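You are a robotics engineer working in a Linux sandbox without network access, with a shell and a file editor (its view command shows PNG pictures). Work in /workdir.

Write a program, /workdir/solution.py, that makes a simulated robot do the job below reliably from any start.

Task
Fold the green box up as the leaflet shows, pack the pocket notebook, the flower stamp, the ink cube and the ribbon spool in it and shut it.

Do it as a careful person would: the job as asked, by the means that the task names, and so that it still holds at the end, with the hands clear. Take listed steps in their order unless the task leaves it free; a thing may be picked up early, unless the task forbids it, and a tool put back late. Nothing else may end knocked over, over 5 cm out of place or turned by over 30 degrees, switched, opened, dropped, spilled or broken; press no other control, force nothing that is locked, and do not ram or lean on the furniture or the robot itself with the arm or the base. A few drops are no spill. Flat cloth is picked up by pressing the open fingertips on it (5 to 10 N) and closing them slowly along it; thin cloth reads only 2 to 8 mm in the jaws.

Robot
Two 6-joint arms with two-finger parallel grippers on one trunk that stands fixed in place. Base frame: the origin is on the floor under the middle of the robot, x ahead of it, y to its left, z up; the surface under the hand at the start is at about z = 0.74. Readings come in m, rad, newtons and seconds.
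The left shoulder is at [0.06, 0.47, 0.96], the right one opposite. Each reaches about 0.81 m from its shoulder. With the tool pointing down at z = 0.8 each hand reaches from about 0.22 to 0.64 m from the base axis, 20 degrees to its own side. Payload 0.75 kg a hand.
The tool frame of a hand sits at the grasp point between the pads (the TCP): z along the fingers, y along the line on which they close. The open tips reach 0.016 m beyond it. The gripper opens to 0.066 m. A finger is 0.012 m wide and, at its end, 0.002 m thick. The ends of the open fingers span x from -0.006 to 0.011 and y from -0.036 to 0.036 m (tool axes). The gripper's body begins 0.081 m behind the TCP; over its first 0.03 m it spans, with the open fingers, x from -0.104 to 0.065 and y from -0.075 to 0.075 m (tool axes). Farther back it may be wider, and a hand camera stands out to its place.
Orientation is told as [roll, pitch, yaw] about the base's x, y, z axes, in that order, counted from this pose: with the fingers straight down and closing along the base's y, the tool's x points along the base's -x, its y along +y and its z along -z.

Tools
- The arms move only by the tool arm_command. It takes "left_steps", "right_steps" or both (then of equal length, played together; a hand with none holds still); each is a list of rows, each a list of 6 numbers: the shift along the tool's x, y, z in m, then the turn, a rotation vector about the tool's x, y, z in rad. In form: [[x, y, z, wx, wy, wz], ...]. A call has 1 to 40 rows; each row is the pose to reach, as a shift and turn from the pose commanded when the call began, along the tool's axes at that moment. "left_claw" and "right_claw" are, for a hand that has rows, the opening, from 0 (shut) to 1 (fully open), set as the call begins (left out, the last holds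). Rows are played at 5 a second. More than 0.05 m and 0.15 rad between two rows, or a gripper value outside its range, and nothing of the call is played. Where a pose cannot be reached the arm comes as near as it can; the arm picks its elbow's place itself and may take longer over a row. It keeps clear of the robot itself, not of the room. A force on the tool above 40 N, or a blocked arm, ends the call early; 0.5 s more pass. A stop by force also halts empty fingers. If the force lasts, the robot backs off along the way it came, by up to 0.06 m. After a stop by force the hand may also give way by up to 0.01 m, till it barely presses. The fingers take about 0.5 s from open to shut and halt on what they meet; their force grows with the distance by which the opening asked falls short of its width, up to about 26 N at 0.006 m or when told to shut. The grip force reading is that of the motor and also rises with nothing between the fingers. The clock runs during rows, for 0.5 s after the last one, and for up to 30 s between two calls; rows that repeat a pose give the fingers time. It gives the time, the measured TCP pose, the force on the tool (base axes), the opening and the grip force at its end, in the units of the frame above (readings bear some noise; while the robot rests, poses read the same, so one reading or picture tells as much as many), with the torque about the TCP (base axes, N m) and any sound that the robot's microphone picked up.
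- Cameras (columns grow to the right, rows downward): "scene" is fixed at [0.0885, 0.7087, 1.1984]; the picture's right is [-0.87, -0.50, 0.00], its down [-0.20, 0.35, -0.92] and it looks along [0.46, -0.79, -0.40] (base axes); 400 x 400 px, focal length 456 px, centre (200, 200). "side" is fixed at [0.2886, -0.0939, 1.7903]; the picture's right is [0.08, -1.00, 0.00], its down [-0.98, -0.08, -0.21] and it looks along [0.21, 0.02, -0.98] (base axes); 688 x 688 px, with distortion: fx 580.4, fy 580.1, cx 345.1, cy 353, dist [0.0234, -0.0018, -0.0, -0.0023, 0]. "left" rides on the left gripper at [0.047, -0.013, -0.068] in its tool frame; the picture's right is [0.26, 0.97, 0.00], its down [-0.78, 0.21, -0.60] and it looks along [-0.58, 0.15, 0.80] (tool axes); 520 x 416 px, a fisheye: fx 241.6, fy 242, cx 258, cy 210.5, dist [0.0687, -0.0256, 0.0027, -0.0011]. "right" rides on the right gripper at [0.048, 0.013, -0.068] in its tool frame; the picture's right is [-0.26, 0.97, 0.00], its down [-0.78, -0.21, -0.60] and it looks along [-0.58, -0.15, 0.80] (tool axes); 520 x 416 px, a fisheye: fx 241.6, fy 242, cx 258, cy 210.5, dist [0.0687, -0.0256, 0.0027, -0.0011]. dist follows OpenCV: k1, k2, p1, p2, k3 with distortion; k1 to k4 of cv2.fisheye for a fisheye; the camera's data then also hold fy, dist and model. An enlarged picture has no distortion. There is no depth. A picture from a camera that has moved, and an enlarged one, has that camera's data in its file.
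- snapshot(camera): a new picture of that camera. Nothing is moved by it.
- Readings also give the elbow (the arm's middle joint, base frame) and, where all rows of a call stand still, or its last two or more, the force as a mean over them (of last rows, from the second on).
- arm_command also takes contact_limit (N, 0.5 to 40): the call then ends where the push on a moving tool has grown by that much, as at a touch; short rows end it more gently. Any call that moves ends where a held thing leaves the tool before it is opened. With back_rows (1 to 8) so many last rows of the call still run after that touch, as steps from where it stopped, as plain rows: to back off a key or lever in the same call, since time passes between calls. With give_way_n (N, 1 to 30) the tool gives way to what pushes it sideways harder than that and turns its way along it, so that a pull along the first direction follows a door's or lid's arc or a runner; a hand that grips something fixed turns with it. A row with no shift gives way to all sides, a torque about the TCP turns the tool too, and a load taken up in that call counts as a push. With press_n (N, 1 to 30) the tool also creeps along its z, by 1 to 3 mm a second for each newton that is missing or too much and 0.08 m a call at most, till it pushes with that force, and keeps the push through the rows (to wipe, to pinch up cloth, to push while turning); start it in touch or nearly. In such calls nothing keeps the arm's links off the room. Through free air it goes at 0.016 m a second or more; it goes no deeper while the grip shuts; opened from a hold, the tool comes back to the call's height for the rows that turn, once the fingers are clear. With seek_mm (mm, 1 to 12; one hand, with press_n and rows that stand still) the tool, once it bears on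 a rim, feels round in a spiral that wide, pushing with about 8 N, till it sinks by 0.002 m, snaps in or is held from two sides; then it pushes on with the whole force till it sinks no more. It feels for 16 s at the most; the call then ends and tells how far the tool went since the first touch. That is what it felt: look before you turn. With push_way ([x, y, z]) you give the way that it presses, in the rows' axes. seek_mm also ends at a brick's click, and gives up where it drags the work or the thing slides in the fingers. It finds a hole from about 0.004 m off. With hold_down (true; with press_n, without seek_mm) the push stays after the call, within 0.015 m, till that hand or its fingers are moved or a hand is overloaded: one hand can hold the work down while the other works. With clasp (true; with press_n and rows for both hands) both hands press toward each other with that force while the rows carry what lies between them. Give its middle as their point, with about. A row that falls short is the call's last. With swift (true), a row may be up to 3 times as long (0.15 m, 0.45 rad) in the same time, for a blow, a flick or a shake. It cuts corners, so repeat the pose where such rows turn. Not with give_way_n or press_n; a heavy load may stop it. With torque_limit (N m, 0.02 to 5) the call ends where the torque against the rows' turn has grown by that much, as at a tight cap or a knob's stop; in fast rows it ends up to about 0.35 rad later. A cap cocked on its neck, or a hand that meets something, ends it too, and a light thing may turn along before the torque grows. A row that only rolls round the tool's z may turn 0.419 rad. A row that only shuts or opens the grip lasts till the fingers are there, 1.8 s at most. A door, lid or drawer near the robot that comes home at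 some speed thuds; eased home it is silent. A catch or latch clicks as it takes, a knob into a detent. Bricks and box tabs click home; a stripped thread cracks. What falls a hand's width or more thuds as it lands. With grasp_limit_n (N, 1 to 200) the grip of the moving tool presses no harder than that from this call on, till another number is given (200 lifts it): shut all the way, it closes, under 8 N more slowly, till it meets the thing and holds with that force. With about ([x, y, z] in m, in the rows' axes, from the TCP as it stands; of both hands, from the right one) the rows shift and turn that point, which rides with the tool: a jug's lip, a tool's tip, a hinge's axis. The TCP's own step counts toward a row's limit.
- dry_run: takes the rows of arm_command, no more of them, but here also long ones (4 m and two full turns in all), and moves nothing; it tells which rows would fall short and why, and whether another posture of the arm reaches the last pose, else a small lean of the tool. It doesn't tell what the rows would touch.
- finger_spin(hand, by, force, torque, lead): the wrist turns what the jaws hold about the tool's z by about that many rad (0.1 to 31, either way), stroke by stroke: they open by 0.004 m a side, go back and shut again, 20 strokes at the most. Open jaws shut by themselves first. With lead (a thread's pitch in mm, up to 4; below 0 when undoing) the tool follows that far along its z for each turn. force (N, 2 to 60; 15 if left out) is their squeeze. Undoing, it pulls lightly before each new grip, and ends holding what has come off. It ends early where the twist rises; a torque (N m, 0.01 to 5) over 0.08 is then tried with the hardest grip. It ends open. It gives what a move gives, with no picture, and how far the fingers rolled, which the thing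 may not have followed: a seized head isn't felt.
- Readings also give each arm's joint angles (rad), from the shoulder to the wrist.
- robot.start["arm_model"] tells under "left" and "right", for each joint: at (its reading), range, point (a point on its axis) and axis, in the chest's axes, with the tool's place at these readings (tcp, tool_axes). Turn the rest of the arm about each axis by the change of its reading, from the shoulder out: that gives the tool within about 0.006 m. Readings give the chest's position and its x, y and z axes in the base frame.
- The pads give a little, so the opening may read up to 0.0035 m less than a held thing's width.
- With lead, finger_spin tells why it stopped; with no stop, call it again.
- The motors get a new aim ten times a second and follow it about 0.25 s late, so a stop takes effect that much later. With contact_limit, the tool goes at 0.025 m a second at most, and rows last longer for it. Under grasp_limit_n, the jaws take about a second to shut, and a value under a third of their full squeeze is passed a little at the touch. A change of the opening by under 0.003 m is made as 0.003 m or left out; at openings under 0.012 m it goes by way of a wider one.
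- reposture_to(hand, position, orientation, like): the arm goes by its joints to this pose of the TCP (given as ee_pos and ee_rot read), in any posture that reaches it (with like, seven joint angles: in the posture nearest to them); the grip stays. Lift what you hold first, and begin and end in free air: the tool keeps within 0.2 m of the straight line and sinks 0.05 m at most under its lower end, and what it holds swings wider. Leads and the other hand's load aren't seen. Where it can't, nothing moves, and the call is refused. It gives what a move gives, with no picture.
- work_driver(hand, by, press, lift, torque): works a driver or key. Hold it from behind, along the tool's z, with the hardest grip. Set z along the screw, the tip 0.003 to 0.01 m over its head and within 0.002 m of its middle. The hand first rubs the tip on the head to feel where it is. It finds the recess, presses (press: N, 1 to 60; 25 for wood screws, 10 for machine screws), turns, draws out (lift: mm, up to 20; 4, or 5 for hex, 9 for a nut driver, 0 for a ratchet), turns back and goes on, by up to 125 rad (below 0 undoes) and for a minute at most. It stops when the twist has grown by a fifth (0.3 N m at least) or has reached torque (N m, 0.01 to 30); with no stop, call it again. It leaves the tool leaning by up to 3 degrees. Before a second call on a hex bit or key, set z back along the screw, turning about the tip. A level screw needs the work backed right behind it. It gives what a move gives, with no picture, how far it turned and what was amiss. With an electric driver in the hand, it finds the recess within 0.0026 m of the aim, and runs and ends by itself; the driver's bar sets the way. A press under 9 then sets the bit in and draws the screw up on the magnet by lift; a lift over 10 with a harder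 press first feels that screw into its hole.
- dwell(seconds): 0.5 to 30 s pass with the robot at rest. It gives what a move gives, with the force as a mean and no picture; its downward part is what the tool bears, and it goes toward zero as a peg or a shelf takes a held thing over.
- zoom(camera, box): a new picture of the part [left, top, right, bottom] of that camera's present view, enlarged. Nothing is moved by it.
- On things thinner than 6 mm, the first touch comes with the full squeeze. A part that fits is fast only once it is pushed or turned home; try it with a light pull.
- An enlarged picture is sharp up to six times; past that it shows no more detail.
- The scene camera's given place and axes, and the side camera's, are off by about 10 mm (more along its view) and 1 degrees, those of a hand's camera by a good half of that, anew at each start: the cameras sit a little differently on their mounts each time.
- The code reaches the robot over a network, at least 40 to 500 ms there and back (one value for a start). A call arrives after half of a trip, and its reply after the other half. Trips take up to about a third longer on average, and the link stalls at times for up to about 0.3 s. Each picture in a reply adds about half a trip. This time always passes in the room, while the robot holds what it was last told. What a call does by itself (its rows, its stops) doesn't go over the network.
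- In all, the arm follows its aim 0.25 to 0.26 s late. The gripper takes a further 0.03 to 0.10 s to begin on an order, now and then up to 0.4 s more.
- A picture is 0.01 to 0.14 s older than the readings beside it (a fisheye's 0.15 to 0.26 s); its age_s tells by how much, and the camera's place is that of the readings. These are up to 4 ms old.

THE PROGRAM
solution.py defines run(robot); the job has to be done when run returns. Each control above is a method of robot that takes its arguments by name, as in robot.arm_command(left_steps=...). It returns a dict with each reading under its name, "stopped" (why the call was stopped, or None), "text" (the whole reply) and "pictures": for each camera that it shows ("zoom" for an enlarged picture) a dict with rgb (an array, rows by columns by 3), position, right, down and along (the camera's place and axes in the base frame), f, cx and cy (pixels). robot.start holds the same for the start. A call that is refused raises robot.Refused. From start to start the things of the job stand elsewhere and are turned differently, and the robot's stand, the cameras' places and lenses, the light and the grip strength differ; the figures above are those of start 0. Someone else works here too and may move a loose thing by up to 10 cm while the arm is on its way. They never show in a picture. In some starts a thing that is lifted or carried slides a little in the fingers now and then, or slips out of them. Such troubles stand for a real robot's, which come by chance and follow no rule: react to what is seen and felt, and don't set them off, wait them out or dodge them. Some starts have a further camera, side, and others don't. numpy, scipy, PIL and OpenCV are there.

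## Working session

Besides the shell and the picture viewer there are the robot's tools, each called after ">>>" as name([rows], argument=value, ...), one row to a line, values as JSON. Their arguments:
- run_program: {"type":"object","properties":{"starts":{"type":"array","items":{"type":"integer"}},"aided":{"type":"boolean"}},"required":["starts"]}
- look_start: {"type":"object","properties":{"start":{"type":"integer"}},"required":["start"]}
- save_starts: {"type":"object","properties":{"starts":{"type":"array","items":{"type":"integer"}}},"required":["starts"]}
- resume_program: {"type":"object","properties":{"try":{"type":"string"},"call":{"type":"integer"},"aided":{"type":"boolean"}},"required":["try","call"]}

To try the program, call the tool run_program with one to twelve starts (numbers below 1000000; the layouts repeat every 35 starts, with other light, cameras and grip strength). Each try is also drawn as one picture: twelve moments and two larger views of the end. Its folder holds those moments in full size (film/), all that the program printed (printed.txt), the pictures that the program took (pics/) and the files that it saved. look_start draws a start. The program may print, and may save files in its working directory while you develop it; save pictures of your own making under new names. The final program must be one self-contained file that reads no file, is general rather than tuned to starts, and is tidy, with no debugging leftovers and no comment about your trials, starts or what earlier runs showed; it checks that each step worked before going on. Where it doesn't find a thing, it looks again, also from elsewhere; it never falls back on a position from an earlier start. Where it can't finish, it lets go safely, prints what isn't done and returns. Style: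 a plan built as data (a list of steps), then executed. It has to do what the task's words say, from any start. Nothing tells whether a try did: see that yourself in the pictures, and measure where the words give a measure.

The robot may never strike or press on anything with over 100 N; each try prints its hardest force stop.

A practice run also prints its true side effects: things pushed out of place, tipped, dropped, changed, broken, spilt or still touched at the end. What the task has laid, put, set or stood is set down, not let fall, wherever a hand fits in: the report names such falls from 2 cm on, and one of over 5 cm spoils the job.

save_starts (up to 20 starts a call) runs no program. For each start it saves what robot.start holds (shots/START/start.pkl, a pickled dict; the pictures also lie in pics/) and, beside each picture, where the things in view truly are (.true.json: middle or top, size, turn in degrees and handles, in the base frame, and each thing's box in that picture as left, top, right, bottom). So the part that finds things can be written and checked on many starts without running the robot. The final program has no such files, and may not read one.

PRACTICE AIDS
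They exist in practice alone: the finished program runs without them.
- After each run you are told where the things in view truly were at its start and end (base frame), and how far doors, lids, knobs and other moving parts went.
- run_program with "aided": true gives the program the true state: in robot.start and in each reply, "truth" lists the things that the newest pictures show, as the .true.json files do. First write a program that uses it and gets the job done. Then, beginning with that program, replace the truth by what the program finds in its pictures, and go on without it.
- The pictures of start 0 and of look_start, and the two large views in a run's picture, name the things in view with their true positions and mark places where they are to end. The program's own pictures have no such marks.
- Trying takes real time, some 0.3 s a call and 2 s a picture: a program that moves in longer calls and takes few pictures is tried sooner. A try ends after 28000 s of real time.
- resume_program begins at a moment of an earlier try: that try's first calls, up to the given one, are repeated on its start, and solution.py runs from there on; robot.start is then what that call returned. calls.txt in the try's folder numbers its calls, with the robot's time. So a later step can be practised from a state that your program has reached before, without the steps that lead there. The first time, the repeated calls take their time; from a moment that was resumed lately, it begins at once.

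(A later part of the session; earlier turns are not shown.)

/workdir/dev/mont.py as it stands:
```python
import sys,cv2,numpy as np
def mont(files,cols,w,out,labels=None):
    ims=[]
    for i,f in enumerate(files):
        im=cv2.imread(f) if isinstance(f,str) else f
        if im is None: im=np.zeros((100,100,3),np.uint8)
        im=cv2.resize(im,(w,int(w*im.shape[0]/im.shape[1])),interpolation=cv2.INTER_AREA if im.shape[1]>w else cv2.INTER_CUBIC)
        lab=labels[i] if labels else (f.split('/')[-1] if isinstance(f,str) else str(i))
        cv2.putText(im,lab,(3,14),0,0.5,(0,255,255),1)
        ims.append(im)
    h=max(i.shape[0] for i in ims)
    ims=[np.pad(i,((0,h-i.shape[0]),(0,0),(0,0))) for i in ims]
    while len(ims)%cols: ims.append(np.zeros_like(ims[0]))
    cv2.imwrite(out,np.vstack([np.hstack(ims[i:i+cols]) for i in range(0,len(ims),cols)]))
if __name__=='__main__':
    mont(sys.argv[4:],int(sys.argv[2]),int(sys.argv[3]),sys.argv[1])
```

```bash
cd /workdir; awk '$1>=926 && $1<=946' runs/102_start0/trace.txt | cut -c1-130; ls runs/102_start0/pics | grep png | sed -n 1,22p | tr '\n' ' '; ls runs/102_start0/film
```

```text
929 1549s pinch:80<start_fold:116 | l* [99 219 6] m[-2 -1 0] F[-11 8 3] w51 g0
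930 1550s settle:355<pinch:81 | l* [99 219 5] m[-1 -1 -1] F[-12 8 1] w51 g0
931 1551s settle:355<pinch:81 | l* [100 221 5] m[0 1 -1] F[-8 5 2] w51 g0
932 1552s press:30<pinch:82 | l* [103 219 1] m[2 -1 1] F[0 0 3] w51 g0
933 1553s press:31<pinch:82 | l* [103 220 0] m[2 0 -1] F[11 -9 11] w51 g0
934 1555s press:32<pinch:82 | l* [103 220 -1] m[2 0 -1] F[1 -2 19] w51 g0
935 1556s pinch:84<start_fold:116 | l* [100 220 -1] m[0 0 -2] F[-6 6 23] w46 g10
936 1562s pinch:86<start_fold:116 | l* [90 223 9] m[-4 3 -6] F[7 -5 15] w27 g0
937 1566s pinch:88<start_fold:116 | l* [87 222 11] m[-3 2 -7] F[4 -4 12] w27 g0
938 1567s pinch:89<start_fold:116 | l* [86 224 14] m[-4 4 -6] F[2 -3 -7] w30 g0
939 1568s pinch:90<start_fold:116 | l* [91 221 42] m[-2 1 -3] F[0 1 -7] w55 g0
940 1570s start_fold:118<stand_up:123 | l* [101 221 67] m[-1 1 -3] F[-13 10 0] w66 g0
944 1584s let_go:163<perform:175 | l* [124 219 65] m[-1 1 -2] F[8 -6 -1] w66 g0
945 1585s let_go:163<perform:175 | l* [123 220 109] m[-2 1 -3] F[1 0 -5] w66 g0
946 1586s anchor:262<let_go:166 | l [123 219 111] m[-1 0 -1] F[-4 3 -2] w66 g0
1002_left.png 1003_zoom.png 1004_zoom.png 1018_left.png 1019_zoom.png 1020_zoom.png 1031_left.png 1032_right.png 1033_zoom.png 1034_zoom.png 1049_left.png 1050_right.png 1051_zoom.png 1052_zoom.png 1068_left.png 1069_right.png 1070_zoom.png 1071_zoom.png 1086_left.png 1087_right.png 1088_zoom.png 1089_zoom.png 00_1263s.png
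01_1330s.png
02_1330s.png
03_1401s.png
04_1481s.png
05_1481s.png
06_1562s.png
07_1562s.png
08_1650s.png
09_1738s.png
10_1738s.png
11_1766s.png
```

```bash
cd /workdir; P=runs/102_start0/pics; python3 dev/mont.py dev/m.png 3 440 runs/102_start0/film/06_1562s.png $P/1018_left.png $P/1019_zoom.png $P/1020_zoom.png $P/1033_zoom.png $P/1034_zoom.png
```

```text
(no output)
```

View /workdir/dev/m.png

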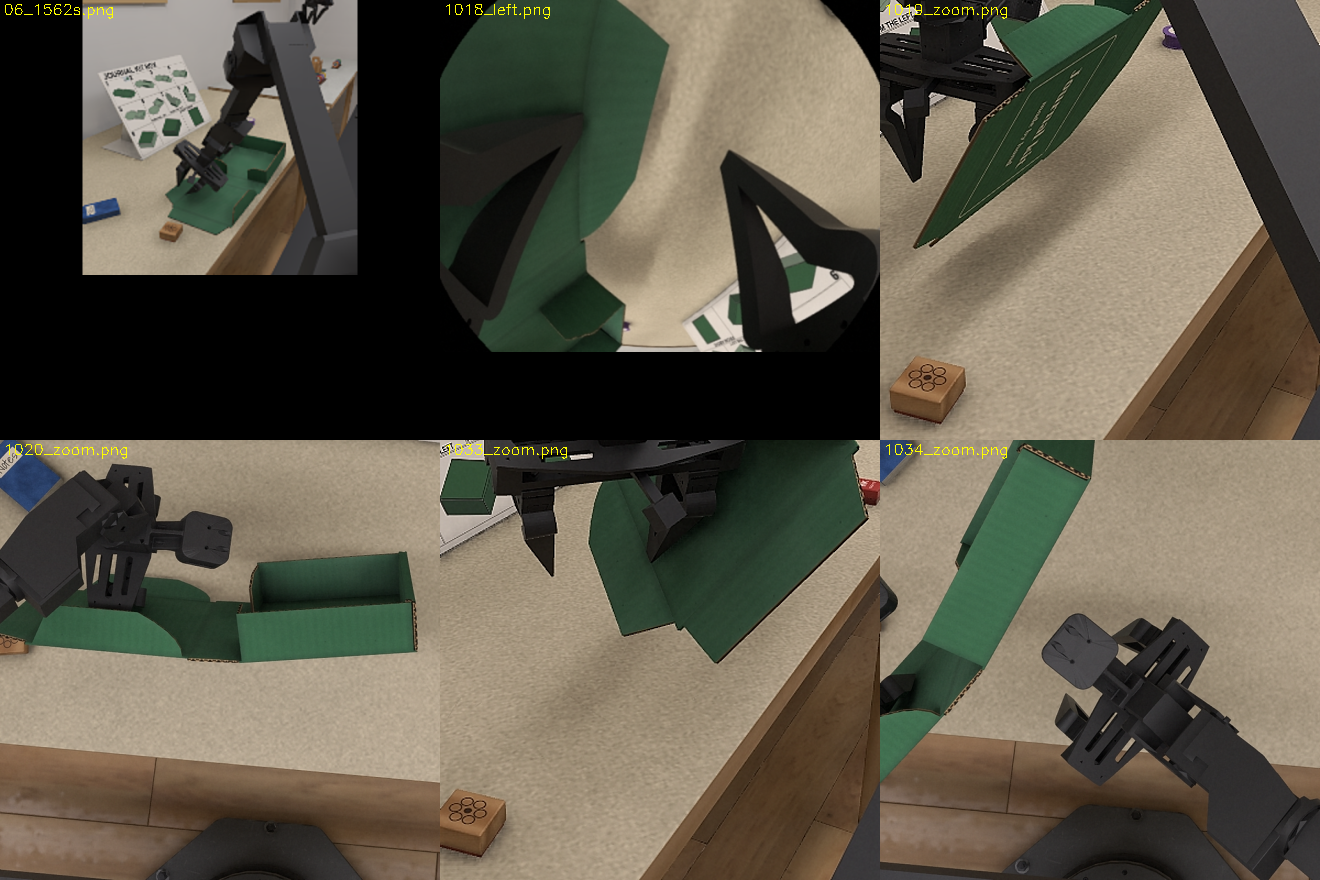

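```bash
cd /workdir; ls; wc -l src/*; cat dev/h.py; cat dev/build.sh
```

```text
dev
old
pics
runs
shots
solution.py
src
start0
   360 src/a_core.py
    94 src/b_box.py
   451 src/c_see.py
   155 src/d_plan.py
   223 src/e_watch.py
   336 src/f_fold.py
   187 src/g_lid.py
   258 src/h_pack.py
   198 src/i_run.py
  2262 total
import pickle,sys,os,traceback,time,glob,json
for _f in sorted(glob.glob('/workdir/src/[a-z]_*.py')): exec(compile(open(_f).read(),os.path.basename(_f),'exec'))
np.set_printoptions(precision=1,suppress=True,linewidth=200)
def short(n): return n if n=='lid' else ''.join(w[0] for w in n.split())
def fmt(x):
    if isinstance(x,Choice): return f'{x.hand.name[0]} {x.score:.2f} '+','.join(f'{k[:2]}={v}' for k,v in x.options.items())
    if isinstance(x,float): return f'{x:.1f}'
    return str(x)
def pl(T): return f'({T[0,3]:.0f},{T[1,3]:.0f},{heading(T):.1f})'
def truth_box(truth,box):
    ang={k.replace('green box ',''):t['now'] for k,t in truth.items() if 'now' in t}; b=truth.get('green box',{}); A=[];W=[]
    tb=box.folded(ang); tb.place=np.eye(4)
    if b: A.append([0,0,0.]); W.append(b['centre'])
    for n in ang:
        p=PANELS[n].parent
        while p in ang: p=PANELS[p].parent
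        if p=='base' and 'ear' not in n and 'wing' not in n: A.append(tb.crease(n)[:3,3]); W.append(truth['green box '+n]['pivot'])
    place=None
    if len(A)>2:
        A=np.array(A)[:,:2]; W=np.array(W)[:,:2]*1e3; a=A-A.mean(0); w=W-W.mean(0); yaw=np.arctan2((a[:,0]*w[:,1]-a[:,1]*w[:,0]).sum(),(a*w).sum())
        place=pose(np.r_[W.mean(0)-about(2,yaw)[:2,:2]@A.mean(0),741.4],about(2,yaw))
    return ang,place
class Dev(Worker):
    n=0; gauge=np.eye(4)
    def __init__(s,robot,resume=None):
        s.t0=time.time()
        if resume:
            f=glob.glob(f'/workdir/runs/{resume[0]:03d}_start*/state_{resume[1]}.pkl')[0]
            vars(s).update(pickle.load(open(f,'rb'))); s.robot=robot; s.t0=time.time()
            for k in('aims','last_sense'): vars(s).setdefault(k,{})
            s.cameras=pickle.load(open(os.path.dirname(f)+'/cams.pkl','rb')); pickle.dump(s.cameras,open('cams.pkl','wb'))
            return
        super().__init__(robot); s.n=0; s.truth={}; s.fresh={}; s.clock=0; s.pics=0
        pickle.dump(s.cameras,open('cams.pkl','wb'))
    def keep(s):
        pickle.dump({k:v for k,v in vars(s).items() if k not in('robot','cameras')},open(f'state_{s.n}.pkl','wb'))
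    def call(s,control,**k):
        s.n+=1; r=super().call(control,**k); s.clock=r.get('clock',s.clock)
        if control in('zoom','snapshot'): s.pics+=1
        else: s.fresh={}
        for t in (r.get('truth') or []): s.truth[t['name']]=t; s.fresh[t['name']]=t
        if control not in('zoom','snapshot') and s.box is not None:
            fr=sys._getframe(1); st=[]
            while fr and len(st)<2:
                if fr.f_code.co_name not in('send','play','move','move_both','stay','wait','ease','call') and not fr.f_code.co_filename.endswith('h.py') or fr.f_code.co_filename=='e_watch.py': st.append(f'{fr.f_code.co_name}:{fr.f_lineno}')
                fr=fr.f_back
            B=inverse(s.box.place); o=f'{s.n} {s.clock:.0f}s {"<".join(st)}'
            for h in s.hands:
                T=B@h.at(); G=B@h.at(h.goal)
                if T[2,3]<200: o+=f' | {h.name[0]}{"*" if h.name+"_steps" in k else ""} {np.round(T[:3,3])} m{np.round(T[:3,3]-G[:3,3])} F{np.round(B[:3,:3]@h.force)} w{h.width:.0f} g{h.squeeze:.0f}'
            open('trace.txt','a').write(re.sub(r' +',' ',o.replace('. ',' ').replace('.]',']').replace('-0 ','0 ').replace('-0]','0]')).replace('[ ','[')+'\n')
        STD=('clock','chest','stops so far')+tuple(h+k for h in ('left','right') for k in ('_ee_','_force','_wrist','_width','_gripper','_joint','_elbow',' joints allow'))
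        ex=[l for l in r['text'].split('\n') if not l.startswith(STD) and 'mean force' not in l]
        if ex and control not in('zoom','snapshot'): print('  TEXT',s.n,' '.join(ex).replace('; the commanded pose is now the measured one','')[:150])
        return r
    def choose(s,c):
        print('  way',s.n,fmt(c[0])); return super().choose(c)
    def stamp(s): return f'[{s.n} p{s.pics} {s.clock:.0f}s real {time.time()-s.t0:.0f} cpu {time.process_time():.0f}]'
    def report(s,tag,names=()):
        ang,place=truth_box(s.fresh,s.box); e=''
        if place is not None and tag=='survey': s.gauge=s.box.place@inverse(place)
        if place is not None: d=apart(s.gauge@place,s.box.place); e=f'err({d[0]:.1f},{d[1]:.1f},{np.degrees(d[5]):.1f})'
        print(' ',tag,s.n,pl(s.box.place),e,' '.join(f'{short(k)}={v:.0f}'+(f'/{ang[k]:.0f}' if k in ang else '') for k,v in s.box.angle.items() if k in names or abs(v-ang.get(k,v))>2.5))
    def read_box(s,views,names,*a):
        small=[{k:(v if k!='rgb' else (v*1.).astype(np.float16)) for k,v in vars(w).items() if k in('place','model','dist','focal','centre','rgb')} for w in views]
        pickle.dump((small,s.box.place,s.box.angle,list(names),a,truth_box(s.fresh,s.box)),open(f'look_{s.n}.pkl','wb'))
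        try: super().read_box(views,names,*a)
        finally: s.report('look',names)
    def note_things(s,views,names,*a):
        m=super().note_things(views,names,*a); o=[]
        for n in names:
            if n in m: o.append(short(n)+' missing'); continue
            t=s.fresh.get(n) or s.truth.get(n); T=inverse(s.gauge)@s.things[n]
            o.append(short(n)+pl(T)+(f' err({T[0,3]-1e3*t["centre"][0]:.1f},{T[1,3]-1e3*t["centre"][1]:.1f},{wrap(heading(T)-t["yaw"],THINGS[n].period):.0f})' if t else ''))
        if len(views)==1: print('  things',s.n,' '.join(o))
        return m
    def where(s,hand,T=None,tag=''):
        T=s.box.place if T is None else T; print(f'  {tag} {hand.name[0]} tip',(inverse(T)@hand.at())[:3,3],'miss',s.miss(hand),'F',hand.force,f'w {hand.width:.1f} g {hand.squeeze}')
    probe=None
    def play(s,postures,*a,**k):
        try: super().play(postures,*a,**k)
        finally:
            if s.probe: s.peek(postures)
    def peek(s,hands):
        s.picture('side' if 'side' in s.corrections else 'scene',np.concatenate([carry(s.box.panel(n),OUTLINE[n]) for n in s.probe])); s.pics-=1
        ang,place=truth_box(s.fresh,s.box); C=s.box.crease(s.probe[0]); o=f'   {s.n} '+(pl(s.gauge@place) if place is not None else '')+' '+' '.join(f'{short(k)}={ang[k]:.0f}' for k in s.probe if k in ang)
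        for h in hands:
            T=inverse(C)@h.at(); G=inverse(C)@h.at(h.goal); o+=f' {h.name[0]} {np.round(T[:3,3])} miss{np.round(T[:3,3]-G[:3,3])} F{np.round(C[:3,:3].T@h.force)} w{h.width:.0f} g{h.squeeze:.0f}'
        print(o.replace('. ',' ').replace('.]',']').replace('  ',' '))
    def survey(s):
        super().survey(); s.fresh=s.truth; s.report('survey'); print('  table',s.table.min(0),'leaflet',pl(s.leaflet.frame),list(s.corrections),{short(k):pl(v) for k,v in s.things.items()})
    def perform(s,step):
        s.step=PLAN.index(step); s.keep(); print(f'#{s.step}',step.title,s.stamp(),flush=True); return super().perform(step)
    def slide(s,goal): print('  slide',pl(goal)); super().slide(goal)
    def put_aside(s,name): print('  aside',name); super().put_aside(name)
def whole(first=None,last=None):
    def go(b):
        for st in PLAN[getattr(b,'step',0) if first is None else first:last]:
            if not b.perform(st): print('GAVE UP',st.title); break
        b.step+=1; b.let_go()
    return go
def trial(fn,resume=None,quiet=False):
    def run(robot):
        out=sys.stdout
        if quiet: sys.stdout=open('log.txt','w',buffering=1)
        b=Dev(robot,resume)
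        try: fn(b)
        except Exception: traceback.print_exc(limit=-4,file=sys.stdout)
        b.keep(); print('end',b.stamp()); sys.stdout=out
    return run
#!/bin/bash
cat /workdir/src/[a-z]_*.py > ${1:-/workdir/solution.py}
```

```bash
cd /workdir; cat src/a_core.py src/b_box.py
```

```text
"""Folds the mailer box as its leaflet shows, packs the four things and shuts the lid.

Lengths are in mm and angles in degrees, except joint angles (rad) and what goes to the robot.
"""
import copy
import itertools
import re
from collections import namedtuple
from contextlib import suppress

import cv2
import numpy as np
from numpy.lib.stride_tricks import sliding_window_view
from scipy.linalg import block_diag
from scipy.ndimage import gaussian_filter1d, map_coordinates
from scipy.spatial.transform import Rotation


class Trouble(Exception):
    """A step did not do what it should."""


# ---------------------------------------------------------------- geometry

X, Y, Z = np.eye(3)


def sin(angle):
    return np.sin(np.radians(angle))


def cos(angle):
    return np.cos(np.radians(angle))


def unit(v):
    return v / (np.linalg.norm(v, axis=-1, keepdims=True) + 1e-12)


def pose(place, axes=np.eye(3)):
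    T = np.zeros(np.shape(place)[:-1] + (4, 4))
    T[..., :3, :3], T[..., :3, 3], T[..., 3, 3] = axes, place, 1
    return T


def shift(x, y, z):
    return pose(np.array([x, y, z], float))


def about(axis, rad):
    """Rotation matrices about the x, y or z axis (0, 1, 2)."""
    i, j = (axis + 1) % 3, (axis + 2) % 3
    R = np.zeros(np.shape(rad) + (3, 3))
    R[..., axis, axis] = 1
    R[..., i, i] = R[..., j, j] = np.cos(rad)
    R[..., j, i] = np.sin(rad)
    R[..., i, j] = -R[..., j, i]
    return R


def turn(axis, angle):
    return pose(np.zeros(3), about(axis, np.radians(angle)))


def nudge(x):
    """The pose of a shift and a rotation vector."""
    return pose(x[:3], Rotation.from_rotvec(x[3:]).as_matrix())


def apart(A, B):
    """The shift and rotation vector that lead from A to B, in A's axes."""
    D = inverse(A) @ B
    return np.r_[D[:3, 3], Rotation.from_matrix(D[:3, :3]).as_rotvec()]


def inverse(T):
    return pose(-T[:3, :3].T @ T[:3, 3], T[:3, :3].T)


def carry(T, points):
    return np.asarray(points, float) @ T[:3, :3].T + T[:3, 3]


def raised(T, height):
    return shift(0, 0, height) @ T


def heading(T):
    return np.degrees(np.arctan2(T[1, 0], T[0, 0]))


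def wrap(angle, period=360):
    return (angle + period / 2) % period - period / 2


def parts(A, B, step, swing):
    d = apart(A, B)
    return max(1, int(np.ceil(max(np.linalg.norm(d[:3]) / step, np.degrees(np.linalg.norm(d[3:])) / swing))))


def line(A, B, count):
    d = apart(A, B)
    return [A @ nudge(d * (i + 1) / count) for i in range(count)]


# ---------------------------------------------------------------- arms

DOWN = np.diag([-1.0, 1, -1, 1])
TIP = np.array([3.5, 0, 16])
OPEN = 66.0
UPPER, BEND, FOREARM, WRIST = np.hypot(60, 300), np.arctan2(60, 300), 300.0, 199.7
LOW = np.array([-3.054, -1.815, 0.035, -3.054, -1.8326, -3.054])
HIGH = np.array([3.054, 1.2217, 3.1067, 3.054, 2.199, 3.054])
LINK_MASS = np.array([0.79, 0.32, 0.41, 0.12, 0.6])
SOFT = np.array([8, 4, 4, 23, 9, 20]) * 1e-3
SAG = np.array([0, 2.7, 1.3, 23, 9, 20]) * 1e-3
STICK = np.array([1.2, 1.0, 7, 2.7, 3.3, 2.2]) * 1e-3
STICK_LOADED = np.array([0, 1.7, 0, 0, 0, 0]) * 1e-3
FINGER_BALLS = np.array([(0, 2, -5, 5), (-1, 6, -21, 10), (-3, 10, -38, 16), (-3, 14, -58, 22), (-3, 15, -82, 24)])
BODY_BALLS = np.array([(9, y, -110, 27) for y in (-58, -30, 0, 30, 58)]
                      + [(-3, 0, -134, 36), (-3, 0, -176, 32), (-3, 0, -216, 42), (-88, 0, -108, 33),
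                         (-58, 0, -126, 26), (57, 13, -92, 18), (39, 13, -104, 14)])
FINGERS = 2 * len(FINGER_BALLS)


def tool_reading(reply, name):
    axes = Rotation.from_euler("xyz", reply[name + "_ee_rot"]).as_matrix()
    return pose(1000 * np.array(reply[name + "_ee_pos"]), axes) @ DOWN


def camera_pose(picture):
    axes = np.stack([picture[name] for name in ("right", "down", "along")], 1)
    return pose(1000 * np.array(picture["position"]), Rotation.from_matrix(axes).as_matrix())


class Hand:
    """One arm. Its poses are those of the point between the fingertips' ends."""

    def __init__(self, name, reply):
        self.name = name
        self.sign = 1 if name == "right" else -1
        self.shoulder = np.array([60.0, -470 * self.sign, 960])
        self.offsets, self.base, self.tip = np.zeros(6), np.eye(4), pose(TIP)
        self.load = None
        self.take(reply)
        self.mount = self.given_mount = inverse(self.reading) @ camera_pose(reply["pictures"][name])
        self.reset(self.read, self.reading)

    def take(self, reply):
        self.reading = tool_reading(reply, self.name)
        self.read = self.solve_as_read(self.reading)
        self.width = 1000 * reply[self.name + "_width"]
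        self.squeeze = reply[self.name + "_gripper_force"]
        self.force = np.array(reply[self.name + "_force"])

    def reset(self, goal, sent):
        self.goal, self.sent = goal, sent
        self.way, self.trim, self.push = np.zeros(6), np.zeros(6), np.zeros(3)

    def links(self, q):
        swing = about(2, self.sign * q[..., 0])
        fore = swing @ about(1, q[..., 1] + q[..., 2])
        roll = fore @ about(2, self.sign * q[..., 3])
        tool = roll @ about(1, q[..., 4]) @ about(2, self.sign * q[..., 5])
        elbow = self.shoulder + UPPER * (swing @ about(1, q[..., 1] + BEND))[..., 2]
        return swing, fore, roll, tool, elbow, elbow + FOREARM * fore[..., 2]

    def as_read(self, q):
        *_, tool, _, wrist = self.links(q)
        return pose(wrist + WRIST * tool[..., 2], tool)

    def solve_as_read(self, T):
        d = T[..., :3, 3] - WRIST * T[..., :3, 2] - self.shoulder
        c = np.clip(((d * d).sum(-1) - UPPER ** 2 - FOREARM ** 2) / (2 * UPPER * FOREARM), -1, 1)
        elbow, swing = np.arccos(c), np.arctan2(d[..., 1], d[..., 0])
        up = (np.arctan2(np.hypot(d[..., 0], d[..., 1]), d[..., 2])
              - np.arctan2(FOREARM * np.sin(elbow), UPPER + FOREARM * c))
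        M = np.swapaxes(about(2, swing) @ about(1, up + elbow), -1, -2) @ T[..., :3, :3]
        return np.stack([self.sign * swing, up - BEND, elbow + BEND,
                         self.sign * np.arctan2(M[..., 1, 2], M[..., 0, 2]), np.arccos(np.clip(M[..., 2, 2], -1, 1)),
                         self.sign * np.arctan2(M[..., 2, 1], -M[..., 2, 0])], -1)

    def at(self, q=None):
        return self.base @ self.as_read((self.read if q is None else q) + self.offsets) @ self.tip

    def camera(self, q):
        return self.base @ self.as_read(q + self.offsets) @ self.mount

    def solve(self, T):
        return self.solve_as_read(inverse(self.base) @ T @ inverse(self.tip)) - self.offsets

    @staticmethod
    def margin(q):
        """How far the postures along a path keep from limits, a stretched elbow and a straight wrist."""
        room = np.minimum(np.minimum(q - LOW, HIGH - q).min(-1), np.minimum(q[..., 4] - 0.2, 0.7 * (q[..., 2] - 0.5)))
        jumps = np.abs(np.diff(q, axis=-2)).max(axis=(-1, -2), initial=0) > 2.5
        return np.where(jumps, -1, room.min(-1))

    def mechanics(self, q):
        """The joint torques of the arm's weight (N m) and the fingertip's motion per joint (m/rad)."""
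        swing, fore, roll, tool, elbow, wrist = self.links(q)
        axes = np.array([self.sign * Z, swing[:, 1], swing[:, 1], self.sign * fore[:, 2], roll[:, 1],
                         self.sign * tool[:, 2]])
        pivots = np.array([self.shoulder, self.shoulder, elbow, wrist, wrist, wrist])
        masses = np.array([0.32 * self.shoulder + 0.68 * elbow, 0.65 * elbow + 0.35 * wrist,
                           0.15 * elbow + 0.85 * wrist, wrist + tool @ [0, 0, 46], wrist + tool @ [-25, 0, 100]])
        levers = (np.cross(masses - pivots[:, None], -Z) * axes[:, None]).sum(-1) / 1000
        weight = (9.81 * LINK_MASS * levers * (np.arange(1, 6) >= np.arange(6)[:, None])).sum(1)
        return weight, np.cross(axes, wrist + (WRIST + TIP[2]) * tool[:, 2] - pivots) / 1000

    def bearing(self, q):
        """The command under which the arm's weight leaves it at q."""
        return self.as_read(q - SAG * self.mechanics(q)[0])

    def aim(self, q, push):
        """The command that brings the soft joints to q, against weight and friction, pushing with push."""
        weight, motion = self.mechanics(q)
        self.way, self.goal = np.clip(self.way + (q - self.goal) / 0.003, -1, 1), q
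        friction = (STICK + STICK_LOADED * np.abs(weight - motion @ push)) * self.way
        return self.as_read(q - SAG * weight + friction + self.trim + SOFT * (motion @ push))

    def balls(self, q, width):
        """Spheres that enclose the fingers, the gripper and the forearm: centres and radii."""
        own = np.concatenate([FINGER_BALLS * [1, side, 1, 1] + [0, side * width / 2, 0, 0] for side in (-1, 1)]
                             + [BODY_BALLS * [1, self.sign, 1, 1]])
        T = self.at(q)
        *_, elbow, wrist = self.links(q + self.offsets)
        share = np.linspace(0.17, 1, 6)[:, None]
        centres = [own[:, :3] @ np.swapaxes(T[..., :3, :3], -1, -2) + T[..., None, :3, 3],
                   wrist[..., None, :] * (1 - share) + elbow[..., None, :] * share]
        return np.concatenate(centres, -2), np.r_[own[:, 3], [45] * 6]


class Rig:
    """Moves the two arms."""

    def __init__(self, robot):
        self.robot, self.clicks = robot, 0
        self.hands = self.left, self.right = [Hand(name, robot.start) for name in ("left", "right")]

    def other(self, hand):
        return self.left if hand is self.right else self.right

    def call(self, control, **arguments):
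        try:
            reply = getattr(self.robot, control)(**arguments)
        except self.robot.Refused as refusal:
            raise Trouble(f"{control} was refused: {refusal}")
        self.clicks += sum(row.count("click") for row in reply["text"].splitlines() if row.startswith("heard"))
        if "left_ee_pos" in reply:
            for hand in self.hands:
                hand.take(reply)
        return reply

    def wait(self, seconds):
        self.call("dwell", seconds=seconds)

    def anchor(self, hand, q=None):
        """Gives the arm an absolute command, from which later rows are counted."""
        q = hand.goal if q is None else q
        T = hand.bearing(q)
        self.call("reposture_to", hand=hand.name, position=(T[:3, 3] / 1000).tolist(),
                  orientation=Rotation.from_matrix((T @ DOWN)[:3, :3]).as_euler("xyz").tolist())
        hand.reset(q, T)

    def play(self, postures, pushes=None, widths=None, **options):
        """Plays equally long lists of postures; a new push sets in over the first three."""
        first = {hand: hand.push for hand in postures}
        for hand, push in (pushes or {}).items():
            hand.push = np.array(push, float)
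        for hand, width in (widths or {}).items():
            options[hand.name + "_claw"] = float(np.clip(width / OPEN, 0, 1))
        count = len(next(iter(postures.values())))
        shares = np.minimum(1, np.arange(1, count + 1) / min(count, 3))
        rows = [{hand: hand.aim(postures[hand][i], first[hand] + share * (hand.push - first[hand])) for hand in postures}
                for i, share in enumerate(shares)]
        for _ in range(count + 4):
            rows = self.send(self.subdivide(rows), options)
            if not rows:
                return
        raise Trouble("the arm keeps stopping")

    @staticmethod
    def subdivide(rows):
        fine = [{hand: hand.sent for hand in rows[0]}]
        for row in rows:
            pieces = max(parts(fine[-1][hand], T, 48, 8.4) for hand, T in row.items())
            fine += [dict(zip(row, poses)) for poses in zip(*[line(fine[-1][hand], T, pieces) for hand, T in row.items()])]
        return fine[1:]

    def send(self, rows, options):
        """Plays as many rows as one call takes and returns those still to play."""
        steps = {hand.name + "_steps": [(apart(hand.sent, row[hand]) / [1e3, 1e3, 1e3, 1, 1, 1]).tolist()
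                                        for row in rows[:40]] for hand in rows[0]}
        stopped = self.call("arm_command", **steps, **options)["stopped"]
        if not stopped:
            for hand, T in rows[:40][-1].items():
                hand.sent = T
            return rows[40:]
        held, row = {hand: hand.sent for hand in self.hands}, re.search(r"row (\d+)", stopped)
        for hand in self.hands:
            hand.sent = hand.bearing(hand.read)
        if row and "left the tool" in stopped and not any(hand.load for hand in self.hands):
            return [{**held, **poses} for poses in rows[min(int(row[1]), len(rows)) - 1:]]
        for hand in self.hands:
            hand.reset(hand.read, hand.sent)
        raise Trouble("the arm " + re.split(r";| \(the", stopped)[0])

    def move_both(self, paths, pushes=None, widths=None, step=12, swing=4, hold=0, **options):
        """Takes each hand along straight lines through its poses, at step mm and swing degrees a row."""
        postures = {hand: [] for hand in paths}
        last = {hand: hand.at(hand.goal) for hand in paths}
        for poses in zip(*paths.values()):
            count = max(parts(last[hand], T, step, swing) for hand, T in zip(paths, poses))
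            for hand, T in zip(paths, poses):
                postures[hand] += list(hand.solve(np.array(line(last[hand], T, count))))
                last[hand] = T
        for hand in paths:
            postures[hand] += postures[hand][-1:] * hold
            if hand.margin(np.array([hand.goal] + postures[hand])[1:]) < -0.06:
                raise Trouble(f"the {hand.name} arm cannot follow its path")
        self.play(postures, pushes, widths, **options)

    def move(self, hand, *poses, push=None, width=None, **options):
        self.move_both({hand: poses}, None if push is None else {hand: push},
                       None if width is None else {hand: width}, **options)

    def stay(self, hand, rows, **options):
        self.move(hand, hand.at(hand.goal), hold=rows - 1, **options)

    def keep_still(self, hand):
        """Takes away the lead against friction, under which a waiting arm would creep on."""
        hand.way, hand.trim = np.zeros(6), np.zeros(6)
        self.stay(hand, 1)

    @staticmethod
    def miss(hand, along=None):
        """How far the fingertips are from their goal: in all, or only along a direction."""
        off = (hand.at(hand.goal) - hand.at())[:3, 3]
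        return off if along is None else (off @ along) * along

    def correct(self, hand, gain=0.7, along=None):
        """Learns from the readings how much the next commands must lead; returns the miss in mm."""
        off = self.miss(hand, along)
        miss = hand.solve(pose(off - self.miss(hand)) @ hand.at(hand.goal)) - hand.read
        hand.way = np.where(np.abs(miss) > 0.002, np.sign(miss), hand.way)
        hand.trim = np.clip(hand.trim + gain * miss * (np.abs(miss) > 0.001), -2 * SOFT - 0.03, 2 * SOFT + 0.03)
        return np.linalg.norm(off)

    def settle(self, hand, tries=3, within=1.2, along=None):
        for _ in range(tries):
            if np.linalg.norm(self.miss(hand, along)) < within:
                break
            self.correct(hand, 0.7, along)
            self.stay(hand, 2)

    def ease(self, hand, *poses, **options):
        """A move that takes all push off the hand."""
        hand.trim = np.zeros(6)
        self.move(hand, *poses, push=np.zeros(3), **options)


# ---------------------------------------------------------------- the box

CARD = 3.0
Panel = namedtuple("Panel", "parent hinge outward outline")
Block = namedtuple("Block", "name frame low high")


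def symmetric(*half):
    return [*half, *[(-x, y) for x, y in reversed(half)]]


def both_sides(name, parent, hinge, outward, outline):
    """A panel on the right of the blank and its mirror image on the left."""
    mirror = np.array([-1, 1])
    return {name.format("right"): Panel(parent.format("right"), hinge, outward, np.array(outline)),
            name.format("left"): Panel(parent.format("left"), hinge * mirror, outward * mirror,
                                       np.array(outline)[::-1] * mirror)}


def across(name, parent, y, *half):
    return {name: Panel(parent, (0, y), (0, np.sign(y)), np.array(symmetric(*half)))}


# Outlines and creases as they lie in the flat blank: origin in the middle of the base, y toward the lid.
PANELS = {
    "base": Panel(None, (0, 0), (0, 1), np.array(symmetric((86.5, -81.6), (86.5, 81.6)))),
    **both_sides("{} side", "base", (86.5, 0), (1, 0), [(86.5, -78.3), (133.5, -78.3), (133.5, 78.3), (86.5, 78.3)]),
    **both_sides("{} front ear", "{} side", (110.8, -78.3), (0, -1),
                 [(89.8, -137.8), (121.3, -137.8), (131.8, -118), (131.8, -78.3), (89.8, -78.3)]),
    **both_sides("{} back ear", "{} side", (110.8, 78.3), (0, 1),
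                 [(89.8, 78.3), (131.8, 78.3), (131.8, 113), (121.3, 132.5), (89.8, 132.5)]),
    **across("front wall", "base", -81.6, (88, -128.6), (88, -81.6)),
    **across("wall top", "front wall", -128.6, (83.5, -135.2), (83.5, -128.6)),
    **across("inner wall", "wall top", -135.2, (30, -180), (32, -182.8), (63, -182.8), (65, -180), (80.7, -180),
             (83.5, -135.2)),
    **across("back wall", "base", 81.6, (86.5, 81.6), (86.5, 128.6)),
    **across("lid", "back wall", 128.6, (82.1, 128.6), (82.1, 281.7)),
    **both_sides("{} lid wing", "lid", (82.1, 205), (1, 0),
                 [(82.1, 135), (89.5, 136.7), (97.3, 141.5), (105.4, 150.2), (113.5, 163), (121.3, 178),
                  (121.3, 260), (82.1, 275.3)]),
    **across("lid flap", "lid", 281.7, (77, 281.7), (65.7, 320.5)),
}
CREASED = [name for name in PANELS if name != "base"]
# A crease's frame has x along the crease, y out along the unfolded panel and z out of the inner face.
CREASE = {name: pose(np.r_[p.hinge, 0], np.stack([np.cross([*p.outward, 0], Z), [*p.outward, 0], Z], 1))
          for name, p in PANELS.items()}
OUTLINE = {name: carry(inverse(CREASE[name]), np.c_[p.outline, np.zeros(len(p.outline))]) for name, p in PANELS.items()}
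LENGTH = {name: outline[:, 1].max() for name, outline in OUTLINE.items()}
BREADTH = {name: np.ptp(outline[:, 0]) for name, outline in OUTLINE.items()}


def full_height(name, spots, margin=12):
    """Those of the spots along a crease at which its panel has its whole length."""
    edge = OUTLINE[name][OUTLINE[name][:, 1] > LENGTH[name] - 1, 0]
    return [spot for spot in spots if edge.min() + margin <= spot <= edge.max() - margin]


class Box:
    """Where the box stands and how far each crease is folded."""

    def __init__(self, place):
        self.place = place
        self.angle = dict.fromkeys(PANELS, 0.0)

    def folded(self, angles):
        box = Box(self.place)
        box.angle = {**self.angle, **angles}
        return box

    def pressed(self):
        """The box as it is when a finger holds its lid down on the table."""
        return self.folded({"back wall": 0, "lid": 0})

    def moved(self, place):
        box = Box(place)
        box.angle = dict(self.angle)
        return box

    def side(self):
        """1 if the lid lies to the robot's left, -1 if to its right."""
        return 1 if self.place[1, 1] > 0 else -1

    def crease(self, name):
        parent = PANELS[name].parent
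        return self.place if parent is None else self.panel(parent) @ inverse(CREASE[parent]) @ CREASE[name]

    def panel(self, name):
        return self.crease(name) @ turn(0, self.angle[name])

    def blocks(self):
        return [Block(name, self.panel(name), outline.min(0) - Z * CARD / 2, outline.max(0) + Z * CARD / 2)
                for name, outline in OUTLINE.items()]
```

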